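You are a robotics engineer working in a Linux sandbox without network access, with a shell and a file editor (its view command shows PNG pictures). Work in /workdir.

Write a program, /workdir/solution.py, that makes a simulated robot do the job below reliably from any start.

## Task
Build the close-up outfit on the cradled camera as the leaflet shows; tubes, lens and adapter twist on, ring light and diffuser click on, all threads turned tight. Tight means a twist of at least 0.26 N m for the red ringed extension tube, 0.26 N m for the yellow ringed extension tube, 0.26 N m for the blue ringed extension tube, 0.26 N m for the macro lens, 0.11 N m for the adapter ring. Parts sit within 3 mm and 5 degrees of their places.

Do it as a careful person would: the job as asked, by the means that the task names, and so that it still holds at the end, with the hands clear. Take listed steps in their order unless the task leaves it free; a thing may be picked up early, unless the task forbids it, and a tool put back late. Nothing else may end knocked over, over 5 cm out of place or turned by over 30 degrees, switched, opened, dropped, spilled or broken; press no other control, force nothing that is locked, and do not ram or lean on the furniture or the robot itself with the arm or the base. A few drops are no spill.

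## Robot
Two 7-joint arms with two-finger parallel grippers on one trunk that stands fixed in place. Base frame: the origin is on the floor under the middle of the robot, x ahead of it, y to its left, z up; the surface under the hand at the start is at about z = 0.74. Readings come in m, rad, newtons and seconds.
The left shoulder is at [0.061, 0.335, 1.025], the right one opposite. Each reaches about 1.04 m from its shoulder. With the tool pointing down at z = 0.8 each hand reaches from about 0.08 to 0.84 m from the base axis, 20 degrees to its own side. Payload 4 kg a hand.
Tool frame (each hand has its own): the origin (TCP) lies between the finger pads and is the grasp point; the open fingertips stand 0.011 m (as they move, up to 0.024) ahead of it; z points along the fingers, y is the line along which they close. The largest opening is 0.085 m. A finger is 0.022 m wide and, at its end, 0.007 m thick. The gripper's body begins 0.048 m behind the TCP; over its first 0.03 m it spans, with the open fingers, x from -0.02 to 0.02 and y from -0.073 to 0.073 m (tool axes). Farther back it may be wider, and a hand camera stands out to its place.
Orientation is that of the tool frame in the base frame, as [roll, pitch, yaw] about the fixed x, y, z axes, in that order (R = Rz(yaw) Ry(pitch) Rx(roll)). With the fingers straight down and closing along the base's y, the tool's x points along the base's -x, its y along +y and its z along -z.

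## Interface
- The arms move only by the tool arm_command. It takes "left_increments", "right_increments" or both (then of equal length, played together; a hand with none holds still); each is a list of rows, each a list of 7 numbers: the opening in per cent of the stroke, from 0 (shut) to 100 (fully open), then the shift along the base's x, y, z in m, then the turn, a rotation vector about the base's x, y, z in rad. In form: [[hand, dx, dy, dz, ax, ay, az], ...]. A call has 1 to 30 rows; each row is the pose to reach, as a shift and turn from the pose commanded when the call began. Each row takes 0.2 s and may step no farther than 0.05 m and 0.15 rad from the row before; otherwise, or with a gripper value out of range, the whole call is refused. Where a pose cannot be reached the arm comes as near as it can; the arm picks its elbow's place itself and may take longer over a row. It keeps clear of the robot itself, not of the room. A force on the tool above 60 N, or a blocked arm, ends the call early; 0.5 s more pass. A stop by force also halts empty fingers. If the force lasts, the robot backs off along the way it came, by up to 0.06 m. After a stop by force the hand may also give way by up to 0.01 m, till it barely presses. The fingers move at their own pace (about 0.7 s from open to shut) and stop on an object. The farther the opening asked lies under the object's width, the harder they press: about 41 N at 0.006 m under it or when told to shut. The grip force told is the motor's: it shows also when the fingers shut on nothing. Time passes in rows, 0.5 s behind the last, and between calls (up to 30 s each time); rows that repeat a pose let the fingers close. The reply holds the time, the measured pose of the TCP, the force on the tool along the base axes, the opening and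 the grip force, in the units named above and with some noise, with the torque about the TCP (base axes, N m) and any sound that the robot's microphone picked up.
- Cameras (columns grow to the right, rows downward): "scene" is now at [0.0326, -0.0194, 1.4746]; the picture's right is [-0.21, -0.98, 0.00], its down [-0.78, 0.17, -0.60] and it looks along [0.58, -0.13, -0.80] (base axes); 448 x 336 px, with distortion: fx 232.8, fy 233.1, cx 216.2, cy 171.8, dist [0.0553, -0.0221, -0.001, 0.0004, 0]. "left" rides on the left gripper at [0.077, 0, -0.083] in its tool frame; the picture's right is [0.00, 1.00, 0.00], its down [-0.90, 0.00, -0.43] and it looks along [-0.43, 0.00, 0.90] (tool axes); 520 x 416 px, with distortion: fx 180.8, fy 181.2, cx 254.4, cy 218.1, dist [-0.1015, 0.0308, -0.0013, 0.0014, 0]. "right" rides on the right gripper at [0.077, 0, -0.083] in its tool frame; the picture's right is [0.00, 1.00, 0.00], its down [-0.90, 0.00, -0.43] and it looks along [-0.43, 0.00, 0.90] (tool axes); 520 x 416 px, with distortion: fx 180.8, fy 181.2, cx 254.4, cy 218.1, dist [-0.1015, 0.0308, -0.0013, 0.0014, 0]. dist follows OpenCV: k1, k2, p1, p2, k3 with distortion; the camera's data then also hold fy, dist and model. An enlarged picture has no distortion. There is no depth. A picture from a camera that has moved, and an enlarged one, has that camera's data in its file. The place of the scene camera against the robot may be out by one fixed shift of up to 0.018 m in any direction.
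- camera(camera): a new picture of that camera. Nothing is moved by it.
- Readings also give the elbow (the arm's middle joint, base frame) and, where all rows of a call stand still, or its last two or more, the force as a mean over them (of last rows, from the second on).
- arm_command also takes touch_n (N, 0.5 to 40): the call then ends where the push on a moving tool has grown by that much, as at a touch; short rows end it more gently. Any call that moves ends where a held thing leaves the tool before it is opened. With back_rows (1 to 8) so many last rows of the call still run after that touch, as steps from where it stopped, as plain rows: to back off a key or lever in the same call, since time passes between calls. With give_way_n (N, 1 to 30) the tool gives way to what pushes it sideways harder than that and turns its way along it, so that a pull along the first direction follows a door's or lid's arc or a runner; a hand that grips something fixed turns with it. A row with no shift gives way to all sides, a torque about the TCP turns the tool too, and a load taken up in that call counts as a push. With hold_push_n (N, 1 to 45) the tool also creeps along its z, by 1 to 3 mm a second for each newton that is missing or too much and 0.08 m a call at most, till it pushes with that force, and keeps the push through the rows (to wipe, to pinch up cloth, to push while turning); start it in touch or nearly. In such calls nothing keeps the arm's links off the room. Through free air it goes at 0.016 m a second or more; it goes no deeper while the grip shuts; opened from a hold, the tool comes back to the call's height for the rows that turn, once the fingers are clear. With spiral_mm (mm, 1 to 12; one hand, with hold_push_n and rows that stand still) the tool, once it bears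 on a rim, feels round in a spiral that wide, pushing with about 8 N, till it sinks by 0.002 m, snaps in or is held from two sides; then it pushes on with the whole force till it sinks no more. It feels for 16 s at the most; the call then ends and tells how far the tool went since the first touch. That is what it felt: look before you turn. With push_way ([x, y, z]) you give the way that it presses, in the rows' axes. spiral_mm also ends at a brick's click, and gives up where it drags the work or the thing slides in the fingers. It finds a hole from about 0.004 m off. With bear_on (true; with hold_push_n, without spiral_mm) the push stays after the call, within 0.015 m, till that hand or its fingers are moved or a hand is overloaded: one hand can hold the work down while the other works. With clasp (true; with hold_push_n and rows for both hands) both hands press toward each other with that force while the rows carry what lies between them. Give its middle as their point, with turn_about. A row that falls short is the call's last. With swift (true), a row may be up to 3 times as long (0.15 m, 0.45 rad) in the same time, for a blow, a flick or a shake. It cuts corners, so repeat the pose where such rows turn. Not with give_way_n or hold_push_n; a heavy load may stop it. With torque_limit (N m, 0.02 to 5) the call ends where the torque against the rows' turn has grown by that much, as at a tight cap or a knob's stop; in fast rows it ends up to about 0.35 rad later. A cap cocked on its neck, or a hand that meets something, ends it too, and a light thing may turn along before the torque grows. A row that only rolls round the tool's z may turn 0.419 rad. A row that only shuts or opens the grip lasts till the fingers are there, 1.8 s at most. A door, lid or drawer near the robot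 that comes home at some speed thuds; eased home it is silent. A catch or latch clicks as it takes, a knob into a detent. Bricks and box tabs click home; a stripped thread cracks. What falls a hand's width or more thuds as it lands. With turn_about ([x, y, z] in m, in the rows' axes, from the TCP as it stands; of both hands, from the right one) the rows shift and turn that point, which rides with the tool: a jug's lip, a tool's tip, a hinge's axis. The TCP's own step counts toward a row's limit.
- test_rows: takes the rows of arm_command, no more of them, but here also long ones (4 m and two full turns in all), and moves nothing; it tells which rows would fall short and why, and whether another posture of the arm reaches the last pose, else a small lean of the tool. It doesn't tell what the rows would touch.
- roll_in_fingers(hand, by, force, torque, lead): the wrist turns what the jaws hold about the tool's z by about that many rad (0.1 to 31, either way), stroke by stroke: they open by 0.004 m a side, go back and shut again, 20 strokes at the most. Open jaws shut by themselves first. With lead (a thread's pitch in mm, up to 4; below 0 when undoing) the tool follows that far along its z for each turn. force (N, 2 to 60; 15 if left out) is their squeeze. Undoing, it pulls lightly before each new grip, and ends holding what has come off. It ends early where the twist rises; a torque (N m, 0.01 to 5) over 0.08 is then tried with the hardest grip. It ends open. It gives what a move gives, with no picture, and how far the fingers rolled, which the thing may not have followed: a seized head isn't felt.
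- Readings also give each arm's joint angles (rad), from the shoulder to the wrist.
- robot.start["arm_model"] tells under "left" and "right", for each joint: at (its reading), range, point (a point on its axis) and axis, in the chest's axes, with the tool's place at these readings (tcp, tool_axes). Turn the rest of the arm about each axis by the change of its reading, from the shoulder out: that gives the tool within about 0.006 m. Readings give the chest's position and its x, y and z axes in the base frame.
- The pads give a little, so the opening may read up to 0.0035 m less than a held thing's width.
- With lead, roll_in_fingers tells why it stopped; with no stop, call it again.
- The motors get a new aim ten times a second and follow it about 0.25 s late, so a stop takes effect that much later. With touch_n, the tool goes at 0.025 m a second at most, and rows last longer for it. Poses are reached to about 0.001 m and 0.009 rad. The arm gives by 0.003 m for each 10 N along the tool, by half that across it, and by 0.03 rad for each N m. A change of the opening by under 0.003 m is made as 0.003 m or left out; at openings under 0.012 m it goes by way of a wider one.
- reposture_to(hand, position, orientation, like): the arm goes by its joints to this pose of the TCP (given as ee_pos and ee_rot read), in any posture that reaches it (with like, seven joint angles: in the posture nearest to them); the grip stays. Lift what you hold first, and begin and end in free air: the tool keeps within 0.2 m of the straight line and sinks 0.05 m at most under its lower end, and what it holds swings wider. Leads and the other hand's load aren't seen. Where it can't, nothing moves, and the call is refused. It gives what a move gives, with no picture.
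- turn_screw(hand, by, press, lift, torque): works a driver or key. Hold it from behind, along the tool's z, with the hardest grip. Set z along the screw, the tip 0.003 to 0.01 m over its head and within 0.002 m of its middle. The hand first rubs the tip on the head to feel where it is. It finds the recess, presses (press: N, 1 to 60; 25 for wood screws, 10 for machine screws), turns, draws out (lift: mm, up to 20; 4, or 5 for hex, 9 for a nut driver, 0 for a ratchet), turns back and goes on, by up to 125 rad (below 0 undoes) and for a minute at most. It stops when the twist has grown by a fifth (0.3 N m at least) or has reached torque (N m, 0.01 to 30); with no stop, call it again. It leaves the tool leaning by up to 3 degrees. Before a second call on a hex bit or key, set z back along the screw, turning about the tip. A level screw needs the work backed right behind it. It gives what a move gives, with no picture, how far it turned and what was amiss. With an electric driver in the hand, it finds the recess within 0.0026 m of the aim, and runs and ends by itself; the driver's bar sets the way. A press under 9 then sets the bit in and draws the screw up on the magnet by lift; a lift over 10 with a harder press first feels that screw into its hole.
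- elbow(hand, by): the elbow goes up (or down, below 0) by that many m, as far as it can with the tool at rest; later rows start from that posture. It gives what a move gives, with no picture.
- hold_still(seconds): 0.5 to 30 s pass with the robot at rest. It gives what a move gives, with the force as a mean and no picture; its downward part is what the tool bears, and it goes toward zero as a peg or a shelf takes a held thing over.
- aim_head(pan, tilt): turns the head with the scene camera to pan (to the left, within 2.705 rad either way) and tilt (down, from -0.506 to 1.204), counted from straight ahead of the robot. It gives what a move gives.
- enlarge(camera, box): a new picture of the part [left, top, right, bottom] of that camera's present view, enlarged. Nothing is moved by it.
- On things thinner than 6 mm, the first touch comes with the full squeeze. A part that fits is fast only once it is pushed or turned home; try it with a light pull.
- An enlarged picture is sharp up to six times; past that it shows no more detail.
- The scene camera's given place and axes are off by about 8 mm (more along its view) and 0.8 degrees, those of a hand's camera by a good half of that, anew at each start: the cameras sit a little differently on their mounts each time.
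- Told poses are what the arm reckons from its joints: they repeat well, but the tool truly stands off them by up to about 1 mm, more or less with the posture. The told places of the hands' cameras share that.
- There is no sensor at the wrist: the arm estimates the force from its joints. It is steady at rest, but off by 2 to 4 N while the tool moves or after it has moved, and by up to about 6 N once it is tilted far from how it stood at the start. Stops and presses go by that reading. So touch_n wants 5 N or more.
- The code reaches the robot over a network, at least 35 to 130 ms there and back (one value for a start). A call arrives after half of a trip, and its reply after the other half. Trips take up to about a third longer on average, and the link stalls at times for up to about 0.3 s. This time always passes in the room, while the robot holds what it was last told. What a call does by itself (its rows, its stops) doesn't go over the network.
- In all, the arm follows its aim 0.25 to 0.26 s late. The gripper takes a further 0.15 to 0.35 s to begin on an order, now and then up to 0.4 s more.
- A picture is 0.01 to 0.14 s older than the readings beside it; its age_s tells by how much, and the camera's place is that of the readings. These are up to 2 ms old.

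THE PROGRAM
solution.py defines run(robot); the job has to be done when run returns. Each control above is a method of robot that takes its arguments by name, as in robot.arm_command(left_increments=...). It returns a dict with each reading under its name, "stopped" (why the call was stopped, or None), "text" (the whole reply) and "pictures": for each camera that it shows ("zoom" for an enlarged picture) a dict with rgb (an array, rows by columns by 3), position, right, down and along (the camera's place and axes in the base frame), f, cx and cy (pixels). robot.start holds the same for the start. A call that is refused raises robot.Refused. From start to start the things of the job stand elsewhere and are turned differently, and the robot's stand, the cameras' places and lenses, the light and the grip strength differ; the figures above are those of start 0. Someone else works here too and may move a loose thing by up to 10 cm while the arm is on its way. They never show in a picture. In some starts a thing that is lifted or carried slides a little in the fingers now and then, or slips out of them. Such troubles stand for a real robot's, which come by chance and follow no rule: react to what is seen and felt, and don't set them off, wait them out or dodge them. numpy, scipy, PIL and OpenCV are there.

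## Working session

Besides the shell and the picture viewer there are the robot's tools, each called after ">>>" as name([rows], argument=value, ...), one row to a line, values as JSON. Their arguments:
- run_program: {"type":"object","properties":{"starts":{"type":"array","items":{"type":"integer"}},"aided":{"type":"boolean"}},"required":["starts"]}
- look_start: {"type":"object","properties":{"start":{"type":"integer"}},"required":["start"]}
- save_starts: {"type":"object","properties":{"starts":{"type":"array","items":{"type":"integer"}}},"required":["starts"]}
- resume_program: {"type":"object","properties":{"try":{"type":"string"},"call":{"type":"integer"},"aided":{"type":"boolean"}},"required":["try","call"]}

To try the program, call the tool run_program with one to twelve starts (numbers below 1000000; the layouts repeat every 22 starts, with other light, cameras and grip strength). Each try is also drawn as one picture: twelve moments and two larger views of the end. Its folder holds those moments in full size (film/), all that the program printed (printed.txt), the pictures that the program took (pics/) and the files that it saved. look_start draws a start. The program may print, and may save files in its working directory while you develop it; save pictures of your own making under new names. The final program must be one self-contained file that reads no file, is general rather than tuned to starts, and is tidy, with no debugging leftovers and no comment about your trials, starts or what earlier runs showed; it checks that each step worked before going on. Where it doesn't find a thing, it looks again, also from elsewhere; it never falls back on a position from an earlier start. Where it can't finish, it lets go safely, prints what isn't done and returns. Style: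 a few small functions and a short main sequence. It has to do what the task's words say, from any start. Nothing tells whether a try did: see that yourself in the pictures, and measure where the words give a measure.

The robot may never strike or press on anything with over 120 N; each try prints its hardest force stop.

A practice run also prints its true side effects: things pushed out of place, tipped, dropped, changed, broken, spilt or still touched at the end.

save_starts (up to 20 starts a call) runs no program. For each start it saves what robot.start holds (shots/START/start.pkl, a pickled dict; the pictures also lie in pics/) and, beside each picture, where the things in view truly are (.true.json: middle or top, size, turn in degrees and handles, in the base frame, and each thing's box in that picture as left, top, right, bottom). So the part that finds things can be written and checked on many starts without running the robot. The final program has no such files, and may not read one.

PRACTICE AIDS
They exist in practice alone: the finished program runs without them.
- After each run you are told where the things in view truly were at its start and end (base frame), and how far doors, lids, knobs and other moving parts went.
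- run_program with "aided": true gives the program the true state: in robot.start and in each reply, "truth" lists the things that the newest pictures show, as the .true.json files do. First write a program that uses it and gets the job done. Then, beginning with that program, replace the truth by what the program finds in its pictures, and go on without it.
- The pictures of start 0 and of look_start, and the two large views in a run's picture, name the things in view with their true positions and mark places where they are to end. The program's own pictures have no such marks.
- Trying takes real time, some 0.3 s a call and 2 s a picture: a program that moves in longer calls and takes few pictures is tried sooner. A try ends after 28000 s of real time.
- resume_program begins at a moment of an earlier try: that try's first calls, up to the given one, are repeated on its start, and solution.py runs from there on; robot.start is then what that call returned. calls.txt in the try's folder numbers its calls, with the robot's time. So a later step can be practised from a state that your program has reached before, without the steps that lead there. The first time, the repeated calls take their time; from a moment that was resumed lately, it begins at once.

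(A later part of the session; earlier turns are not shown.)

```bash
cd /workdir; ls; ls dev dev/old; wc -l dev/main.py; cat dev/build.sh
```

```text
dev
lg.py
mont.py
pics
runs
shots
solution.py
start0
tab.py
dev:
absent.py
b2.py
base.py
bench.pkl
bench.py
blend.py
build.sh
c1.py
c2.py
cal1.npy
cal6.pkl
collect.py
e1.py
e2.py
e3.py
e4.py
e5.py
e6.py
ev.py
fake.py
fallen.py
flipchk.py
fsurvey.py
g1.py
g2.py
g3.py
lay.py
lean.py
main.py
motion.py
old
reach.py
refit.pkl
refit.py
rimmap.py
round.py
seat.py
show.py
stats.py
v1.py
vis0.py
wrap.py
x1.py
x2.py

dev/old:
head.py
main_v1.py
main_v2.py
main_v3a.py
main_v3b.py
main_v3c.py
vision.py
755 dev/main.py
#!/bin/sh
cd /workdir && cat dev/main.py dev/wrap.py > solution.py && echo "_DROPS, _SEED = ${1:-0}, ${2:-0}" >> solution.py && python3 -c "import solution"
```

```bash
cd /workdir; sed -n 1,400p dev/main.py
```

```text
"""Builds the close-up outfit on the cradled camera, guided by the cameras on the hands."""
from collections import namedtuple
from contextlib import suppress
from itertools import product

import cv2
import numpy as np
from scipy.ndimage import maximum_filter1d
from scipy.optimize import least_squares
from scipy.spatial.transform import Rotation as Rot

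UP = np.array([0.0, 0.0, 1.0])
DOWN = Rot.from_rotvec([np.pi, 0, 0])
RANDOM = np.random.default_rng(0)
DIRECTIONS = np.exp(np.arange(8) * np.pi / 4 * 1j)

# sink: how deep a part ends in the one below. grip: how deep the fingertips go.
# rims, underside: its sharp circular edges, as (radius, depth under the top, 1 on an upper face, -1 on a lower one, else 0).
# bands: the depths of the edges that run round its wall.
# mark: a circle and its telling colour, as weights on log RGB and their least sum. shade: the colour of its body.
# lead, torque: the pitch of its thread and the twist to tighten it with. snap: how far a part goes down as it clicks on.
# wall: the middle radius of the wall, for a part too wide for the jaws.
Part = namedtuple("Part", "name height sink radius grip rims mark underside bands shade lead torque snap wall", defaults=[0] * 7)
DARK, LIGHT = ((0, -1, 0), 0.8), ((0, 1, 0), -0.7)


def bayonet(height, radius):
    return [(radius, height - 0.006, -1), (0.0204, height - 0.0015, -1), (0.0166, height, -1)]


def tube(colour, height, grip, weights, least):
    return Part(f"{colour} tube", height, 0.005, 0.0285, grip, [(0.0211, 0, 1), (0.0274, 0, 1)], ((0.028, 0.005, 0), weights, least),
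                bayonet(height, 0.0283), [0.0073], DARK, lead=1, torque=0.42)


MOUNT = Part("camera mount", 0.044, 0, 0.029, 0, [(0.0213, 0, 1), (0.0287, 0, 1)], ((0.003, 0.004, 1), (-1, 0.5, 0.5), 0.2))
PARTS = [
    tube("red", 0.041, 0.026, (1, -1, 0), 0.25),
    tube("yellow", 0.025, 0.016, (0.3, 0.7, -1), 0.35),
    tube("blue", 0.018, 0.0105, (-0.7, -0.3, 1), 0.25),
    Part("macro lens", 0.060, 0.005, 0.028, 0.03, [(0.0275, 0, 1), (0.0278, 0.0155, 0)], ((0.012, 0, 1), *DARK),
         bayonet(0.060, 0.0272), [0.0078, 0.0138, 0.0445], DARK, lead=1, torque=0.42),
    Part("adapter ring", 0.020, 0.003, 0.029, 0.014, [(0.0196, 0, 1), (0.0238, 0, 1), (0.028, 0.0085, 0)], ((0.022, 0, 1), *LIGHT),
         [(0.0196, 0.02, -1), (0.0227, 0.02, -1), (0.028, 0.016, -1)], [], LIGHT, lead=0.75, torque=0.25),
    Part("ring light", 0.017, 0.0075, 0.043, 0.01, [(0.027, 0, 1), (0.0404, 0, 1)], ((0.034, 0, 1), (0, 1, 0), -0.4),
         [(0.0253, 0.016, -1), (0.0431, 0.0155, -1)], [], DARK, snap=0.0075, wall=0.0337),
    Part("diffuser", 0.017, 0.0065, 0.047, 0.007, [(0.0265, 0, 1), (0.0463, 0, 1)], ((0.036, 0, 1), (0, 1, 0), -0.3),
         [(0.0268, 0.0098, -1), (0.0436, 0.0167, -1), (0.0468, 0.0167, -1)], [], LIGHT, snap=0.001, wall=0.0367),
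]

# Blocks are (x, y, half length, half width, corner radius, top). The rig is given from the middle of the mount:
# table, work board, cradled camera, and the leaning leaflet in three steps.
RIG = np.array([[0, 0, 2, 2, 0, -0.0515], [0.075, 0.004, 0.165, 0.21, 0, -0.0435], [0.003, 0.004, 0.043, 0.064, 0, 0.005],
                [0.46, 0, 0.2, 0.3, 0, 0.01], [0.49, 0, 0.2, 0.3, 0, 0.08], [0.53, 0, 0.2, 0.3, 0, 0.22]])
WORK_AREA = np.array([0.57, -0.05, 0.79])

# The right arm; the left one is its mirror image.
SHOULDER, WRIST, REACH, STROKE = np.array([0.06, -0.33, 1.025]), 0.31, 0.72, 0.085
READY, PARKED = np.array([0.42, -0.25, 1.05, 0, 0, 0.3]), np.array([0.25, -0.58, 1.05, 0, 0, -0.6])
ELBOW_UP = [0.2, 0.35, -0.3, 1.5, 0.1, 1.3, -0.3]
HOVER = 0.07


class Trouble(Exception):
    """A step did not work."""


def require(condition, complaint):
    if not condition:
        raise Trouble(complaint)


# A part's pose is the middle of its top and its axis. A hand's pose is its TCP, the x and y of the turn that tilts it
# from pointing down, and its yaw.

def unit(vectors):
    return vectors / np.linalg.norm(vectors, axis=-1, keepdims=True)


def shifted(pose, shift):
    return np.r_[pose[:3] + shift, pose[3:]]


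def tilt_to(axis):
    hinge = np.cross(UP, axis) + [1e-9, 0, 0]
    return Rot.from_rotvec(unit(hinge) * np.arctan2(np.linalg.norm(hinge), axis[2]))


def attitude(pose):
    return Rot.from_rotvec(pose[..., 3:] * [1, 1, 0]) * Rot.from_rotvec(pose[..., 3:] * UP) * DOWN


def hand_pose(tcp, turn, yaw_near):
    tilt = tilt_to(-turn.apply(UP))
    yaw = (tilt.inv() * turn * DOWN.inv()).as_rotvec()[2]
    return np.r_[tcp, tilt.as_rotvec()[:2], yaw_near + (yaw - yaw_near + np.pi) % (2 * np.pi) - np.pi]


def line(start, goal, step=0.045):
    count = max(np.linalg.norm(goal[:3] - start[:3]) / step, np.linalg.norm(goal[3:] - start[3:]) / 0.13)
    return np.linspace(start, goal, int(count) + 2)


def sample(image, pixels):
    return np.concatenate([cv2.remap(image, np.float32(rows.real), np.float32(rows.imag), cv2.INTER_LINEAR)
                           for rows in np.array_split(pixels, len(pixels) // 30000 + 1)])


def showing(part, axis):
    """The part with the rims and the mark that show from above when its axis points this way."""
    body = (0.85 * part.radius, part.height - part.sink, -1), *(part.shade or ())
    if axis[2] < -0.7:
        return part._replace(rims=part.underside, mark=body)
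    if axis[2] < 0.7:
        rims = [rim for rim in part.rims if rim[2]] + part.underside + [(part.radius - 0.0005, depth, 0) for depth in part.bands]
        return part._replace(rims=rims, mark=body if part.mark[0][2] else part.mark)
    return part


class View:
    """An enlarged picture, with the camera's place corrected by its mounting error. Pixels are column + i row."""

    def __init__(self, picture, error):
        axes = Rot.from_matrix(np.transpose([picture[key] for key in ("right", "down", "along")]))
        self.eye = picture["position"] + axes.apply(error[:3])
        self.axes = (axes * Rot.from_rotvec(error[3:])).as_matrix()
        self.f, self.middle = picture["f"], picture["cx"] + 1j * picture["cy"]
        colour = np.log(picture["rgb"] + 30.0)
        self.colour = np.float32(colour - np.percentile(colour, 75, axis=(0, 1)))
        self.edges = {}

    def edge(self, pixels, normals, blur):
        """From 0 to 1: how clearly an edge, weak or strong, runs across each normal."""
        if blur not in self.edges:
            soft = cv2.GaussianBlur(self.colour, (0, 0), blur)
            edges = ((cv2.Sobel(soft, -1, 1, 0) + 1j * cv2.Sobel(soft, -1, 0, 1)) ** 2).sum(axis=2)
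            edges /= cv2.dilate(abs(edges), np.ones((2 * int(1.5 * blur) + 3,) * 2)) + (0.5 / (blur + 0.5)) ** 2
            self.edges[blur] = np.dstack([edges.real, edges.imag])
        found = sample(self.edges[blur], pixels)
        return ((found[..., 0] + 1j * found[..., 1]) * normals.conj() ** 2).real

    def outline(self, part, circles, poses, count):
        """Points along the circles and the two sides of a part at each pose: their pixels, the normals there,
        and how much edge each stands for, which is none where it is hidden."""
        radius, depth, face = np.float32(np.repeat(circles, count, axis=0).T)
        angles = np.r_[np.arange(len(radius)) * 2 * np.pi / count, np.arange(count) * np.pi]
        length = part.height - part.sink if part.lead else 0
        radius, depth = np.r_[radius, np.full(count, part.radius)], np.r_[depth, np.linspace(0, length, count)]
        tops, axes = (poses[:, :3] - self.eye) @ self.axes, poses[:, 3:] @ self.axes
        across = unit(np.cross(axes, tops))
        frames = np.float32(np.stack([across, np.cross(axes, across), axes, tops], axis=2))
        cos, sin, side = np.cos(angles), np.sin(angles), np.arange(len(angles)) >= len(face)
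        points = frames @ np.float32([radius * cos, radius * sin, -depth, 1 + 0 * depth])
        steps = frames @ np.float32(np.where(side, np.outer([0, 0, length / 2, 0], side), [-sin, cos, 0 * cos, 0 * cos] * radius * np.pi * 2))
        flat = (points[:, 0] + 1j * points[:, 1]) / points[:, 2]
        normals = 1j * (steps[:, 0] + 1j * steps[:, 1] - flat * steps[:, 2]) + 1e-9
        behind = (frames[..., 3:].transpose(0, 2, 1) @ frames)[:, 0]
        wall = (behind[:, 1:2] * np.float32(sin) + np.float32(radius) < 0) & (radius > 0.9 * part.radius)
        seen = wall | side | (behind[:, 2:3] * np.r_[face, np.zeros(count, "f")] < 0)
        return self.middle + self.f * flat, normals / abs(normals), abs(normals) * seen

    def marked(self, part, poses, blur):
        """From 0 to 1: how well the part's telling colour shows at each pose."""
        circle, weights, least = part.mark
        likeness = np.clip((self.colour @ np.float32(weights) - least) * 5 + 0.5, 0, 1)
        likeness = cv2.dilate(likeness, np.ones((int(2 * blur) | 1,) * 2))
        values = sample(likeness, self.outline(part, [circle], poses, 16)[0][:, :16])
        return np.sort(values, axis=1)[:, 0 if circle[2] else -3:].mean(axis=1)

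    def outlined(self, part, poses, blur, count):
        """From 0 to 1: how well the outline shows at each pose. Edges that all run one way count for little."""
        pixels, normals, weights = self.outline(part, part.rims, poses, count)
        shares = np.stack([weights * self.edge(pixels, normals, blur), weights])
        (shown, whole), biases = shares.sum(axis=2)[..., None], ((shares * normals ** 2).sum(axis=2)[..., None] * DIRECTIONS).real
        weakest = 1.2 * ((shown + biases[0]) / (1.2 * whole + biases[1])).min(axis=1)
        return np.sqrt(weakest.clip(0) * (shown / whole)[:, 0].clip(0))

    def best(self, part, poses, keep, blur, count):
        merit = self.outlined(part, poses, blur, count) * (0.4 + 0.6 * self.marked(part, poses, blur))
        return poses[np.argsort(-merit)[:keep]]

    def pull(self, part, poses, reach):
        """One least-squares step that draws the outline onto the edges within reach pixels."""
        pixels, normals, weights = self.outline(part, part.rims, poses, 64)
        steps = np.linspace(-reach, reach, 11)
        strength = np.array([self.edge(pixels + step * normals, normals, 0.8).clip(1e-3) ** 2 for step in steps])
        strength *= np.exp(-2 * (steps / reach) ** 2)[:, None, None]
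        offsets = np.tensordot(steps, strength, 1) / strength.sum(axis=0)
        units = np.diag([3e-4] * 3 + [0.01] * 3)
        slopes = np.stack([((self.outline(part, part.rims, moved(poses, step), 64)[0] - pixels) / normals).real for step in units], 1)
        weighted = slopes * (weights / 0.15 * np.sqrt(strength.max(axis=0)))[:, None]
        change = np.linalg.solve(weighted @ slopes.transpose(0, 2, 1) + 0.01 * np.eye(6), weighted @ offsets[..., None])
        return change[..., 0] @ units

    def fit(self, part, guess, spread, draws=15000):
        """The part's likeliest pose within spread of a guess, or of several, and how well its outline and mark show there."""
        guesses = np.resize(guess, (draws, 6))
        part, scale = showing(part, guesses[0, 3:]), self.f / np.linalg.norm(guesses[0, :3] - self.eye)
        bounds = guesses.min(axis=0) - spread, guesses.max(axis=0) + spread
        poses = moved(guesses, RANDOM.uniform(-1, 1, (draws, 6)) ** [1, 1, 1, 3, 3, 3] * spread)
        for size, keep in ((0.002, 1000), (0.0012, 400), (0.0007, 60)):
            best = self.best(part, poses, keep, size * scale, 16)
            poses = np.repeat(best, 8000 // keep, axis=0)
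            poses = moved(poses, RANDOM.normal(size=poses.shape) * size * [0.5, 0.5, 1, 30, 30, 30], bounds)
        for size in np.geomspace(0.002, 0.0005, 12):
            best = moved(best, self.pull(part, best, max(2, size * scale)), bounds)
        best = self.best(part, best, 1, 0.8, 64)
        return best[0], self.outlined(part, best, 0.8, 64)[0], self.marked(part, best, 1)[0]


def moved(poses, changes, bounds=(-np.inf, np.inf)):
    poses = np.clip(poses + changes, *bounds)
    return np.c_[poses[:, :3], unit(poses[:, 3:])]


def tip_ahead(opening):
    """How far the fingertips stand ahead of the TCP."""
    return np.sqrt(0.0571 ** 2 - (opening / 2 - 0.0049) ** 2) - 0.032


def hand_balls(opening):
    """The fingers, gripper, cameras and wrist as balls (x, y, z, radius) in the tool frame."""
    y, z = opening / 2, tip_ahead(opening)
    half = np.array([[0.007, y + 0.0035, z - 0.004, 0.004], [-0.007, y + 0.0035, z - 0.004, 0.004],
                     [0, y + 0.004, z - 0.022, 0.011], [0, y + 0.01, -0.035, 0.018], [0, 0.05, -0.066, 0.026],
                     [0, 0, -0.11, 0.046], [0.077, 0, -0.095, 0.026], [0.045, 0.025, -0.16, 0.032],
                     [0, 0, -0.17, 0.05], [0, 0, -0.24, 0.055], [0, 0, -0.31, 0.06]])
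    return np.vstack([half, half * [1, -1, 1, 1]])


def part_balls(part, pose):
    """Points round the two ends of a part, as balls with no radius."""
    angles = np.arange(24) * np.pi / 6
    points = np.c_[part.radius * np.cos(angles), part.radius * np.sin(angles), np.repeat([0, -part.height], 12)]
    return np.c_[pose[:3] + tilt_to(pose[3:]).apply(points), np.zeros(24)]


def beside(points, blocks):
    """How far each point stands beside each block; less than nothing if over it."""
    outside = abs(points[..., None, :2] - blocks[:, :2]) - blocks[:, 2:4]
    return np.linalg.norm(outside.clip(0), axis=-1) + outside.max(axis=-1).clip(None, 0) - blocks[:, 4]


def gaps(poses, balls, blocks):
    """How far the middle of each ball stands beside and above each block, at each of the hand's poses."""
    middles = poses[:, None, :3] + balls[:, :3] @ attitude(poses).as_matrix().transpose(0, 2, 1)
    return beside(middles, blocks), middles[..., 2:] - blocks[:, 5]


class Hand:
    """A hand with its camera. Its load is the held part with its pose in the tool frame."""

    def __init__(self, robot, side):
        self.robot, self.side, self.mirror = robot, side, np.array([1, 1 if side == "right" else -1] * 3)
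        self.opening, self.load, self.snapped, self.camera_error, self.offset = STROKE, None, False, np.zeros(6), 0
        self.read(robot.start)
        self.lens = robot.start["pictures"][side]
        self.eye = self.turn.inv().apply(self.lens["position"] - self.pose[:3])
        self.eye_axes = self.turn.inv().apply([self.lens[key] for key in ("right", "down", "along")])

    def read(self, reply):
        place, angles, joints, self.width = (reply[f"{self.side}_{key}"] for key in ("ee_pos", "ee_rot", "joint angles", "width"))
        self.turn = Rot.from_euler("xyz", angles)
        self.pose = hand_pose(place, self.turn, (joints[6] + 0.6) * self.mirror[5])
        self.parked = np.linalg.norm(place - (PARKED * self.mirror)[:3]) < 0.02
        self.wound_up = min(joints[1], joints[5]) < 0 or max(np.abs(joints[0:5:2])) > 1.8
        self.snapped |= "heard: snap" in reply.get("text", "")
        return reply

    def wrist(self, pose):
        """The wrist's place at this pose, from the shoulder."""
        return pose[..., :3] - attitude(pose).apply(UP) * WRIST - SHOULDER * self.mirror[:3]

    def stretch(self, pose):
        return np.linalg.norm(self.wrist(pose), axis=-1)

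    def within_reach(self, pose):
        """The pose, shifted till the arm is neither cramped nor stretched."""
        x, y, z = self.wrist(pose)
        out = np.clip(np.hypot(x, y), 0.35, np.sqrt((REACH - 0.01) ** 2 - z ** 2))
        return shifted(pose, np.array([x, y, 0]) * (out / np.hypot(x, y) - 1))

    def reposture(self, pose):
        pose = pose * self.mirror
        reply = self.robot.reposture_to(hand=self.side, position=pose[:3].tolist(), orientation=[np.pi, 0, pose[5]], like=ELBOW_UP)
        require(not self.read(reply)["stopped"], reply["stopped"])

    def rows(self, way):
        way = np.array(way)
        turns = (attitude(way[1:]) * attitude(way[0]).inv()).as_rotvec()
        rows = np.c_[np.full(len(turns), self.opening / STROKE * 100), way[1:, :3] - way[0, :3], turns]
        return {f"{self.side}_increments": rows.tolist()}

    def command(self, way, **options):
        return self.read(self.robot.arm_command(**self.rows(way), **options))

    def handiest(self, options, costs, balls, blocks):
        """Of the hand's poses, the cheapest and roomiest one that the arm can come down to."""
        options, crowding = np.array(options), 0
        for poses in options, options + np.r_[UP * HOVER, 0, 0, 0]:
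            aside, above = gaps(poses, balls, blocks)
            room = np.hypot(aside.clip(0), above.clip(0)) - balls[:, 3:] + np.maximum(aside, above).clip(None, 0)
            crowding += np.exp(1 - room.clip(-0.1) / 0.003).sum(axis=(1, 2))
            crowding += 1000 * ((self.stretch(poses) < 0.3) | (self.stretch(poses) > REACH))
        yaws = options[:, 5]
        costs = costs + crowding + 0.1 * abs(yaws - self.pose[5]) + 3 * (abs(yaws - 0.75 * self.mirror[5]) - 2).clip(0)
        for index in [index for index in np.argsort(costs) if crowding[index] < 40][:60]:
            way = [*np.linspace(self.pose, shifted(options[index], UP * HOVER), 16), options[index]]
            if "short" not in self.robot.test_rows(**self.rows(way))["text"]:
                return options[index]
        raise Trouble("the hand has no room or reach")

    def follow(self, *goals):
        way = [self.pose]
        for goal in goals:
            way += list(line(way[-1], goal)[1:])
        for first in range(0, len(way) - 1, 24):
            stopped = self.command(way[first:first + 25])["stopped"]
            require(not stopped, stopped)
        require(np.linalg.norm(self.pose[:3] - way[-1][:3]) < 0.01, "the arm fell short")

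    def travel(self, goal, blocks):
        """Moves to goal on a low way that clears the blocks, leaning the hand back where the arm is too short."""
        balls = hand_balls(max(self.width, self.opening))
        if self.load:
            balls = np.vstack([balls, part_balls(*self.load)])
        way = line(self.pose, goal)
        aside, above = gaps(way, balls, blocks)
        lifts = np.where(aside < balls[:, 3:] + 0.015, balls[:, 3:] + 0.015 - above, 0).max(axis=(1, 2))
        way[:, 2] += maximum_filter1d(lifts, 3)
        way[:, 3:5] += np.cross(unit(self.wrist(way)), UP)[:, :2] * 1.3 * (self.stretch(way) - REACH).clip(0)[:, None] / WRIST
        self.follow(*way, goal)

    def retire(self, pose, blocks):
        """Draws back from the work, and takes this pose in a good posture."""
        if not self.parked:
            with suppress(Trouble):
                self.travel(READY * self.mirror, blocks)
            require(self.pose[2] > READY[2] - 0.05, "the arm cannot draw back")
        self.reposture(pose)

    def feel(self, goal, force, step):
        """Moves slowly to goal; True if something was touched on the way."""
        return bool(self.command(line(self.pose, goal, step), touch_n=force)["stopped"])

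    def press(self, force, **options):
        return self.command([self.pose] * 3, hold_push_n=force, push_way=[0, 0, -1], **options)

    def grip(self, opening):
        self.opening = opening
        self.command([self.pose] * 2)

    def let_go(self, by=0.018):
        """Opens the fingers by this much and draws them back, the farther the more the hand leans."""
        self.load = None
        self.grip(min(self.width + by, STROKE))
        goal = shifted(self.pose, -self.turn.apply(UP) * 0.05 * max(1, 1.6 * np.hypot(*self.pose[3:5])))
        for _ in range(3):
            if not self.command(line(self.pose, goal))["stopped"]:
                break
        self.opening = STROKE

    def holding(self, part, pose):
        """The load that a part at this pose makes."""
        return part, self.turn.inv().apply([pose[:3] - self.pose[:3], pose[3:]]).ravel()

    def held_pose(self):
        return shifted(self.turn.apply(self.load[1].reshape(2, 3)).ravel(), self.pose[:3])

    def carrying(self, top, yaw):
        """The hand's pose at about this yaw that has its load upright, with its top there."""
        turn = Rot.from_rotvec(UP * (yaw - self.pose[5])) * tilt_to(self.held_pose()[3:]).inv() * self.turn
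        return hand_pose(top + self.offset - turn.apply(self.load[1][:3]), turn, yaw)

    def view(self, point, radius):
        x, y, z = self.eye_axes @ (self.turn.inv().apply(point - self.pose[:3]) - self.eye)
        middle = np.array([self.lens["cx"], self.lens["cy"]]) + self.lens["f"] * np.array([x, y]) / z
        size = np.array(self.lens["rgb"].shape[1::-1])
        half = np.minimum(np.array([1.25, 1]) * max(35, self.lens["f"] * radius / z), size / 2)
        middle = np.clip(middle, half, size - half)
        reply = self.robot.enlarge(camera=self.side, box=np.r_[middle - half, middle + half].clip(0).tolist())
        return View(reply["pictures"]["zoom"], self.camera_error)

    def look(self, part, *guesses, off=0.015, askew=0.45, least=0.3):
        """The pose of a part close by that is within off metres and askew radians of a guess."""
        view = self.view(guesses[0][:3] - guesses[0][3:] * part.height / 3, max(part.radius, part.height * 0.7) + off + 0.005)
        fits = [view.fit(part, guess, np.array([off, off, 0.7 * off, askew, askew, askew])) for guess in guesses]
        pose, outlined, marked = max(fits, key=lambda fit: fit[1] * (1 + fit[2]))
        require(outlined * (1 + marked) / 2 > least * (0.5 + 0.5 * abs(pose[5])), f"the {part.name} is not seen where it should be")
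        return pose


class Arms:
    """Both hands. One works at a time, while the other is parked."""

    def __init__(self, robot):
        self.left, self.right = Hand(robot, "left"), Hand(robot, "right")
        self.left.reposture(PARKED)
        self.right.reposture(READY)
```

```bash
cd /workdir; sed -n 400,900p dev/main.py
```

```text
    def other(self, hand):
        return self.left if hand is self.right else self.right

    def use(self, hand, bench):
        """Parks the other hand, and gets this one ready in a good posture and with its camera calibrated."""
        if not self.other(hand).parked:
            self.other(hand).retire(PARKED, bench.skyline())
        if hand.parked or hand.wound_up:
            hand.retire(READY, bench.skyline())
        if not hand.camera_error.any() and not hand.load:
            hand.offset = calibrate(hand, bench) - bench.seat[:3]
        return hand

    def nearer(self, pose):
        """The right hand, unless a part at this pose is a long stretch for it and a shorter one for the left."""
        over = np.r_[pose[:3] + UP * HOVER, tilt_to(pose[3:] if pose[5] > 0.8 else UP).as_rotvec()]
        return self.left if self.right.stretch(over) > max(self.left.stretch(over) + 0.03, REACH + 0.09) else self.right


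class Bench:
    """What is known of the table: the mount, the outfit's top part with its pose, the loose parts, and where one was missed."""

    def __init__(self, mount):
        self.mount, self.top, self.seat, self.loose, self.missed = mount, MOUNT, np.r_[mount, UP], {}, []

    def place_of(self, part):
        return shifted(self.seat, UP * (part.height - part.sink))

    def proud(self, part):
        """How far the part stands above its place on the outfit: infinite if it is elsewhere or askew."""
        off = self.loose.get(part.name, np.inf) - self.place_of(part)
        return abs(off[2]) if np.hypot(*off[:2]) < 0.0025 and np.linalg.norm(off[3:]) < 0.06 else np.inf

    def blocks(self, without=None):
        blocks = list(RIG + [*self.mount[:2], 0, 0, 0, self.mount[2]]) + [[*self.seat[:2], 0, 0, self.top.radius, self.seat[2]]]
        for part in PARTS:
            if part.name in self.loose and part is not without:
                points = part_balls(part, self.loose[part.name])
                middle = points[:, :2].mean(axis=0)
                blocks.append([*middle, 0, 0, np.linalg.norm(points[:, :2] - middle, axis=1).max(), points[:, 2].max()])
        return np.array(blocks)

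    def hides(self, point, eye):
        """Whether the camera, the outfit or the leaflet stands between the point and the eye."""
        ray, blocks = np.linspace(point, eye, 80), self.blocks()[2:len(RIG) + 1]
        return ((beside(ray, blocks) < 0) & (ray[:, 2:] < blocks[:, 5])).any()

    def skyline(self):
        """The blocks, with a slab as high as the tallest loose part, wherever that may stand by now."""
        return np.vstack([self.blocks(), [0, 0, 2, 2, 0, self.mount[2] + 0.017]])


def stances(part, spot, fallen):
    """Guesses at a part about this spot of the table: upright, and for one that may have fallen, upside down or on its side."""
    yield np.r_[spot + UP * part.height, UP]
    if fallen and part.underside:
        yield np.r_[spot + UP * 0.004, -UP]
    if fallen and part.bands:
        yield [[*spot + UP * part.radius, np.cos(way), np.sin(way), 0] for way in np.arange(16) * np.pi / 8]


def leanings(part, mount, side):
    """Guesses at a part that leans on the cradle, right side up (1) or upside down (-1)."""
    for way, tilt in product(np.arange(24) * np.pi / 12, (0.4, 0.7, 1.0)):
        outward = np.array([np.cos(way), np.sin(way), 0])
        axis = side * (outward * np.sin(tilt) + UP * np.cos(tilt))
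        foot = mount + RIG[2, :3] * [1, 1, 0] + np.clip(0.1 * outward, *np.outer([-1, 1], [0.061, 0.084, 0])) - UP * 0.046
        yield np.r_[foot + UP * part.radius * np.sin(tilt) + (UP * np.cos(tilt) + axis) * part.height / 2, axis]


def sightings(hand, bench, parts, tiles, spread):
    """The best fits of the parts on each tile, as (part, pose, outlined, marked). The first part may have fallen."""
    for tile in tiles:
        view = hand.view(tile, 0.19)
        for part in parts:
            for guess in stances(part, tile, part is parts[0]):
                yield part, *view.fit(part, guess, spread, 60000)
    if parts[0].underside:
        view = hand.view(bench.mount - UP * 0.02, 0.13)
        for side in 1, -1:
            guesses = list(leanings(parts[0], bench.mount, side))
            yield parts[0], *view.fit(parts[0], guesses, np.array([0.022, 0.022, 0.008, 0.45, 0.45, 0.3]), 60000)


def search(hand, bench, parts, tiles, spread):
    """Looks at the tiles from one vantage after another till all the parts are seen, the first at least. Returns poses by name."""
    seen = []
    for x, y in ((0, 0.08), (0, -0.12), (0.14, -0.02), (-0.18, 0), (-0.1, 0.32), (-0.1, -0.35)):
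        middle = bench.mount + [x, y, 0]
        hand.travel(hand.within_reach(np.r_[middle + [-0.1, 0, 0.25], 0, -0.25, 0]), bench.skyline())
        for part, pose, outlined, marked in sightings(hand, bench, parts, middle + tiles, spread):
            misses = sum(np.linalg.norm(pose[:3] - place) < 0.012 for place in bench.missed)
            if part is MOUNT or not bench.hides(pose[:3] - pose[3:] * part.height / 2, hand.pose[:3] + hand.turn.apply(hand.eye)):
                seen.append((outlined * marked * 0.75 ** misses, part, pose))
        found, sure, taken = {}, 0, []
        for merit, part, pose in sorted(seen, key=lambda sighting: -sighting[0]):
            free = all(np.hypot(*(pose - other)[:2]) > 0.7 * (part.radius + thing.radius) for thing, other in taken)
            if free and part.name not in found and merit > (0.15 if part is parts[0] else 0.38):
                found[part.name], sure = pose, sure + (merit > 0.4)
                taken.append((part, pose))
        if sure == len(parts):
            break
    require(parts[0].name in found, f"the {parts[0].name} was not found")
    return found


def find_mount(hand):
    tiles = [[0, y, -MOUNT.height] for y in (-0.17, 0.11)]
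    found = search(hand, Bench(WORK_AREA), [MOUNT], tiles, np.array([0.16, 0.16, 0.02, 0.05, 0.05, 0.05]))
    return calibrate(hand, Bench(found[MOUNT.name][:3]))


def survey(hand, bench, parts):
    tiles = [[x, y, -0.046] for x in (-0.08, 0.18) for y in (-0.22, 0.16)]
    bench.loose = search(hand, bench, parts, tiles, np.array([0.14, 0.2, 0.008, 0.45, 0.45, 0.2]))


def calibrate(hand, bench):
    """Finds the mounting error of the hand's camera from views of the outfit's top all round. Returns that top's place."""
    top, shots = bench.seat[:3], []
    for offset in ((-0.08, 0.1, 0.22, 0, 0, -0.05), (-0.02, 0, 0.06, 0, 0, -0.65), (0.01, -0.035, 0.075, 0.42, 0, 0.25),
                   (-0.05, -0.015, 0.11, 0.15, -0.4, 1.05), (-0.02, 0.025, 0.075, -0.38, -0.2, 1.95),
                   (0, 0, 0.06, 0, 0, 2.55), (-0.03, -0.12, 0.22, 0, 0, 2.25)):
        hand.travel(hand.within_reach(shifted(offset * hand.mirror, top)), bench.skyline())
        view = hand.view(top, 0.055)
        pose, outlined, _ = view.fit(bench.top, bench.seat, np.array([0.035, 0.035, 0.03, 0.08, 0.08, 0.08]))
        if outlined > 0.4:
            shots.append((view, (pose[:3] - view.eye) @ view.axes))
    require(len(shots) > 4, f"the {bench.top.name} does not show clearly")

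    def miss(x, view, seen):
        told = Rot.from_rotvec(-x[3:6]).apply((x[6:] - view.eye) @ view.axes - x[:3])
        ratio = np.linalg.norm(told) / np.linalg.norm(seen)
        return np.r_[told / ratio - seen, 0.06 * (ratio - 1)]

    solution = least_squares(lambda x: np.concatenate([miss(x, *shot) for shot in shots]), np.r_[np.zeros(6), top],
                             loss="soft_l1", f_scale=0.0005, x_scale=0.001).x
    hand.camera_error = solution[:6]
    return solution[6:]


def grip_width(part):
    """The opening with which the fingers go down, and the one at which they hold the part."""
    return (0.04, 0.02) if part.wall else (0.076, 0.056)


def gripping(part, pose, spin, lean, side):
    """The TCP and turn of a grip across the part, or across this side of its wall, that leans so far from its axis."""
    turn = tilt_to(pose[3:]) * Rot.from_euler("ZY", [spin, -lean]) * DOWN
    reach = part.grip if np.cos(lean) > 0 else min(part.grip + part.sink, part.height - 0.003)
    depth = part.height / 2 + np.cos(lean) * (reach - 0.008 * (1 + abs(np.sin(lean))) - part.height / 2)
    return pose[:3] - pose[3:] * depth + turn.apply([0, side, 0.008 - tip_ahead(grip_width(part)[1])]), turn


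def choose_grip(hand, bench, part):
    """A grip from above that leans from the part's axis as little as may be."""
    pose, grips, costs = bench.loose[part.name], [], []
    for spin, lean, side in product(np.arange(32) * np.pi / 16, np.arange(-7, 40) * np.pi / 32, {-part.wall, part.wall}):
        tcp, turn = gripping(part, pose, spin, lean, side)
        if turn.apply(UP)[2] < -0.85:
            grips.append(hand_pose(tcp, turn, 0.6 * hand.mirror[5]))
            costs.append(6 * abs(lean if pose[5] > -0.5 else np.pi - lean))
    return hand.handiest(grips, costs, hand_balls(grip_width(part)[0]), bench.blocks(without=part))


def drawn_back(grip, distance):
    """The hand's pose this far back from a grip, on the steepest way that leads square to the jaws."""
    jaws = attitude(grip).apply([0, 1, 0])
    return shifted(grip, unit(UP - jaws * jaws[2]) * distance)


def close_on(hand, part, grip):
    require(not hand.feel(grip, 10, 0.005), f"the fingers met something beside the {part.name}")
    hand.grip(0)
    require((0.002 if part.wall else 0.05) < hand.width < grip_width(part)[1] + 0.006, f"the {part.name} is not in the fingers")


def take(hand, bench, part):
    """Grips the part where close looks show it, and lifts it."""
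    pose, grip = bench.loose[part.name], choose_grip(hand, bench, part)
    jaws = attitude(grip).apply([0, 1, 0])
    aside = (pose[:3] - grip[:3]) @ jaws + 0.055 * np.sign(jaws[2] + 1e-9)
    hand.travel(hand.within_reach(shifted(drawn_back(grip, HOVER), jaws * aside)), bench.skyline())
    pose = bench.loose[part.name] = hand.look(part, pose, np.r_[pose[:3] - pose[3:] * part.height, -pose[3:]])
    if np.hypot(*pose[3:5]) < 0.05:
        pose[3:] = UP * np.sign(pose[5])
    grip = choose_grip(hand, bench, part)
    hand.opening = grip_width(part)[0]
    hand.travel(drawn_back(grip, HOVER), bench.blocks())
    hand.follow(drawn_back(grip, part.grip + 0.012))
    hand.look(part, pose, off=0.006, askew=0.1, least=0.2)
    close_on(hand, part, grip)
    held = hand.holding(part, pose)
    require(not hand.feel(drawn_back(hand.pose, 0.03), 20, 0.005), f"the {part.name} does not come up")
    hand.load = held
    del bench.loose[part.name]


def put_on(hand, bench, part):
    """Carries the held part over its seat, sees how it lies in the fingers, and lowers it in."""
    depth = part.sink - part.snap
    top = bench.place_of(part)[:3] + UP * part.snap
    for _ in range(3):
        yaws = hand.pose[5] + np.arange(-3, 3, 0.2)
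        options = [hand.carrying(top + UP * (depth + 0.016), yaw) for yaw in yaws]
        hand.travel(hand.handiest(options, 0.3 * abs(yaws - hand.pose[5]), hand_balls(hand.width), bench.blocks()), bench.skyline())
        hand.load = hand.holding(part, hand.look(part, hand.held_pose(), least=0.25))
        goal = hand.carrying(top, hand.pose[5])
        hand.follow(shifted(goal, UP * (depth + 0.005)))
        hand.feel(shifted(goal, -UP * 0.008), 6, 0.002)
        if depth and hand.pose[2] - goal[2] > 0.5 * depth - 0.001:
            hand.press(10, spiral_mm=3)
        if hand.pose[2] - goal[2] < max(0.5 * depth, 0.002):
            return hand.let_go()
    raise Trouble(f"the {part.name} does not go into its seat")


def put_down(hand, bench):
    """Sets the held part down on a free spot of the board, as nearly upright as the hand can lean."""
    part, held = hand.load
    spots = bench.mount + np.mgrid[-0.06:0.2:0.025, -0.175:0.18:0.025, RIG[1, 5] + 0.01:0].reshape(3, -1).T
    spots = spots[beside(spots, bench.blocks())[:, 1] < -part.radius]
    room = beside(spots, bench.blocks()[2:]).min(axis=1) - part.radius
    lean, options, costs = np.clip(np.arctan2(held[3], -held[5]), -0.7, 1.25), [], []
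    for yaw in (1.4 + np.linspace(-1, 1, 9) * (0.5 if lean > 0.6 else 1.6)) * hand.mirror[5]:
        turn = Rot.from_euler("ZY", [yaw, -lean]) * DOWN
        points = turn.apply(part_balls(part, held)[:, :3])
        options += [hand_pose(spot - [*points[:, :2].mean(axis=0), points[:, 2].min()], turn, yaw) for spot in spots[room > 0.005]]
        costs += list((0.1 / room + 15 * np.linalg.norm(spots - SHOULDER, axis=1))[room > 0.005])
    spot = hand.handiest(options, costs, hand_balls(grip_width(part)[0]), bench.blocks())
    hand.travel(spot, bench.skyline())
    hand.feel(shifted(spot, -UP * 0.02), 6, 0.003)


def hand_over(giver, taker, bench):
    """Turns over a part that is held by its underside: the other hand takes it by its top."""
    part = giver.load[0]
    giver.load = giver.holding(part, giver.look(part, giver.held_pose(), least=0.2))
    giver.travel(np.array([bench.mount[0] - 0.16, -0.03, 0.95, np.pi / 2, 0, np.pi / 2]) * giver.mirror, bench.skyline())
    taker.reposture(READY)
    pose = giver.held_pose()
    grip = hand_pose(*gripping(part, pose, 0, 0, part.wall), 0)
    taker.opening = grip_width(part)[0]
    taker.follow(shifted(grip, pose[3:] * 0.1), shifted(grip, pose[3:] * (part.grip + 0.01)))
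    close_on(taker, part, grip)
    taker.load, giver.load = taker.holding(part, pose), None


def empty_hands(arms, bench):
    """Draws back the empty hands, and puts down what a hand still holds."""
    for hand in sorted((arms.left, arms.right), key=lambda hand: bool(hand.load)):
        if hand.load:
            hand.grip(0)
            if hand.width > 0.002:
                put_down(arms.use(hand, bench), bench)
        if not hand.parked:
            hand.let_go()


def inspect(arms, bench, part):
    """Looks how the part sits on the outfit."""
    place = bench.loose[part.name] = bench.place_of(part)
    try:
        arms.use(arms.right, bench).travel(np.r_[place[:3] + UP * 0.055, 0, 0, 0.5], bench.skyline())
    finally:
        del bench.loose[part.name]
    bench.loose[part.name] = arms.right.look(part, shifted(place, UP * 0.007), least=0.35)


def twist(hand, part, top):
    """Turns the part till the torque is reached with no more turn to speak of."""
    grip = np.r_[top + UP * (tip_ahead(0.056) - part.grip), 0, 0, hand.pose[5]]
    hand.opening = 0.07
    hand.follow(shifted(grip, UP * (part.grip + 0.003)))
    require(not hand.feel(grip, 10, 0.005), f"the fingers met the {part.name}")
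    for _ in range(4):
        reply = hand.read(hand.robot.roll_in_fingers(hand=hand.side, by=15 if part.lead < 1 else 3, force=20,
                                                     torque=part.torque, lead=part.lead))
        if "torque asked" in (reply["stopped"] or "") and abs(reply["fingers rolled"]) < 0.15:
            return hand.let_go(0.006)
    raise Trouble(f"the {part.name} does not come tight")


def click(hand, part, top):
    """Presses the part with both fingertips till it is heard to snap on."""
    touch = np.r_[top + UP * tip_ahead(0.062), 0, 0, hand.pose[5]]
    hand.opening = 0.062
    hand.follow(shifted(touch, UP * 0.005))
    hand.feel(shifted(touch, -UP * 0.005), 6, 0.002)
    for force in 14, 20, 26, 32, 38:
        if not hand.snapped:
            hand.press(force)
    require(hand.snapped, f"the {part.name} does not click on")
    hand.let_go(0)


def fetch(arms, bench, part):
    """Brings the part to its seat. One that has fallen over is stood upright instead."""
    if part.name not in bench.loose:
        survey(arms.use(arms.right, bench), bench, PARTS[PARTS.index(part):])
    hand = arms.use(arms.nearer(bench.loose[part.name]), bench)
    bench.missed.append(bench.loose[part.name][:3])
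    take(hand, bench, part)
    bench.missed.clear()
    upright = hand.held_pose()[5]
    if upright < -0.5:
        hand_over(hand, arms.other(hand), bench)
    require(upright > 0.8, f"the {part.name} had fallen over")
    put_on(hand, bench, part)


def add(arms, bench, part):
    """Adds the part to the outfit, starting from wherever it is, and sees that it ends in its place."""
    if bench.proud(part) > part.snap + 0.003:
        attempt(arms, bench, fetch, arms, bench, part)
        inspect(arms, bench, part)
        require(bench.proud(part) < part.snap + 0.003, f"the {part.name} does not sit right")
    fast = attempt(arms, bench, twist if part.torque else click, arms.right, part, bench.loose[part.name][:3])
    inspect(arms, bench, part)
    require(fast and bench.proud(part) < 0.003, f"the {part.name} is not fast in its place")
    bench.top, bench.seat, arms.right.snapped = part, np.r_[bench.loose.pop(part.name)[:3], UP], False


def attempt(arms, bench, step, *arguments):
    """Tells whether the step worked. If not, it leaves the hands empty and clear."""
    try:
        step(*arguments)
        return True
    except Trouble as trouble:
        print(trouble)
        persist(empty_hands, arms, bench)
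        return False


def persist(step, *arguments):
    for tries_left in reversed(range(12)):
        try:
            return step(*arguments)
        except Trouble as trouble:
            if not tries_left:
                raise
            print(f"{trouble}; trying again")


def run(robot):
    left_to_do = [part.name for part in PARTS]
    try:
        arms = Arms(robot)
        bench = Bench(persist(find_mount, arms.right))
        for part in PARTS:
            persist(add, arms, bench, part)
            left_to_do.remove(part.name)
        arms.right.travel(READY, bench.skyline())
    except (Trouble, robot.Refused) as trouble:
        print(f"Stopped: {trouble}. Not done: {', '.join(left_to_do) or 'drawing the hand back'}.")
```

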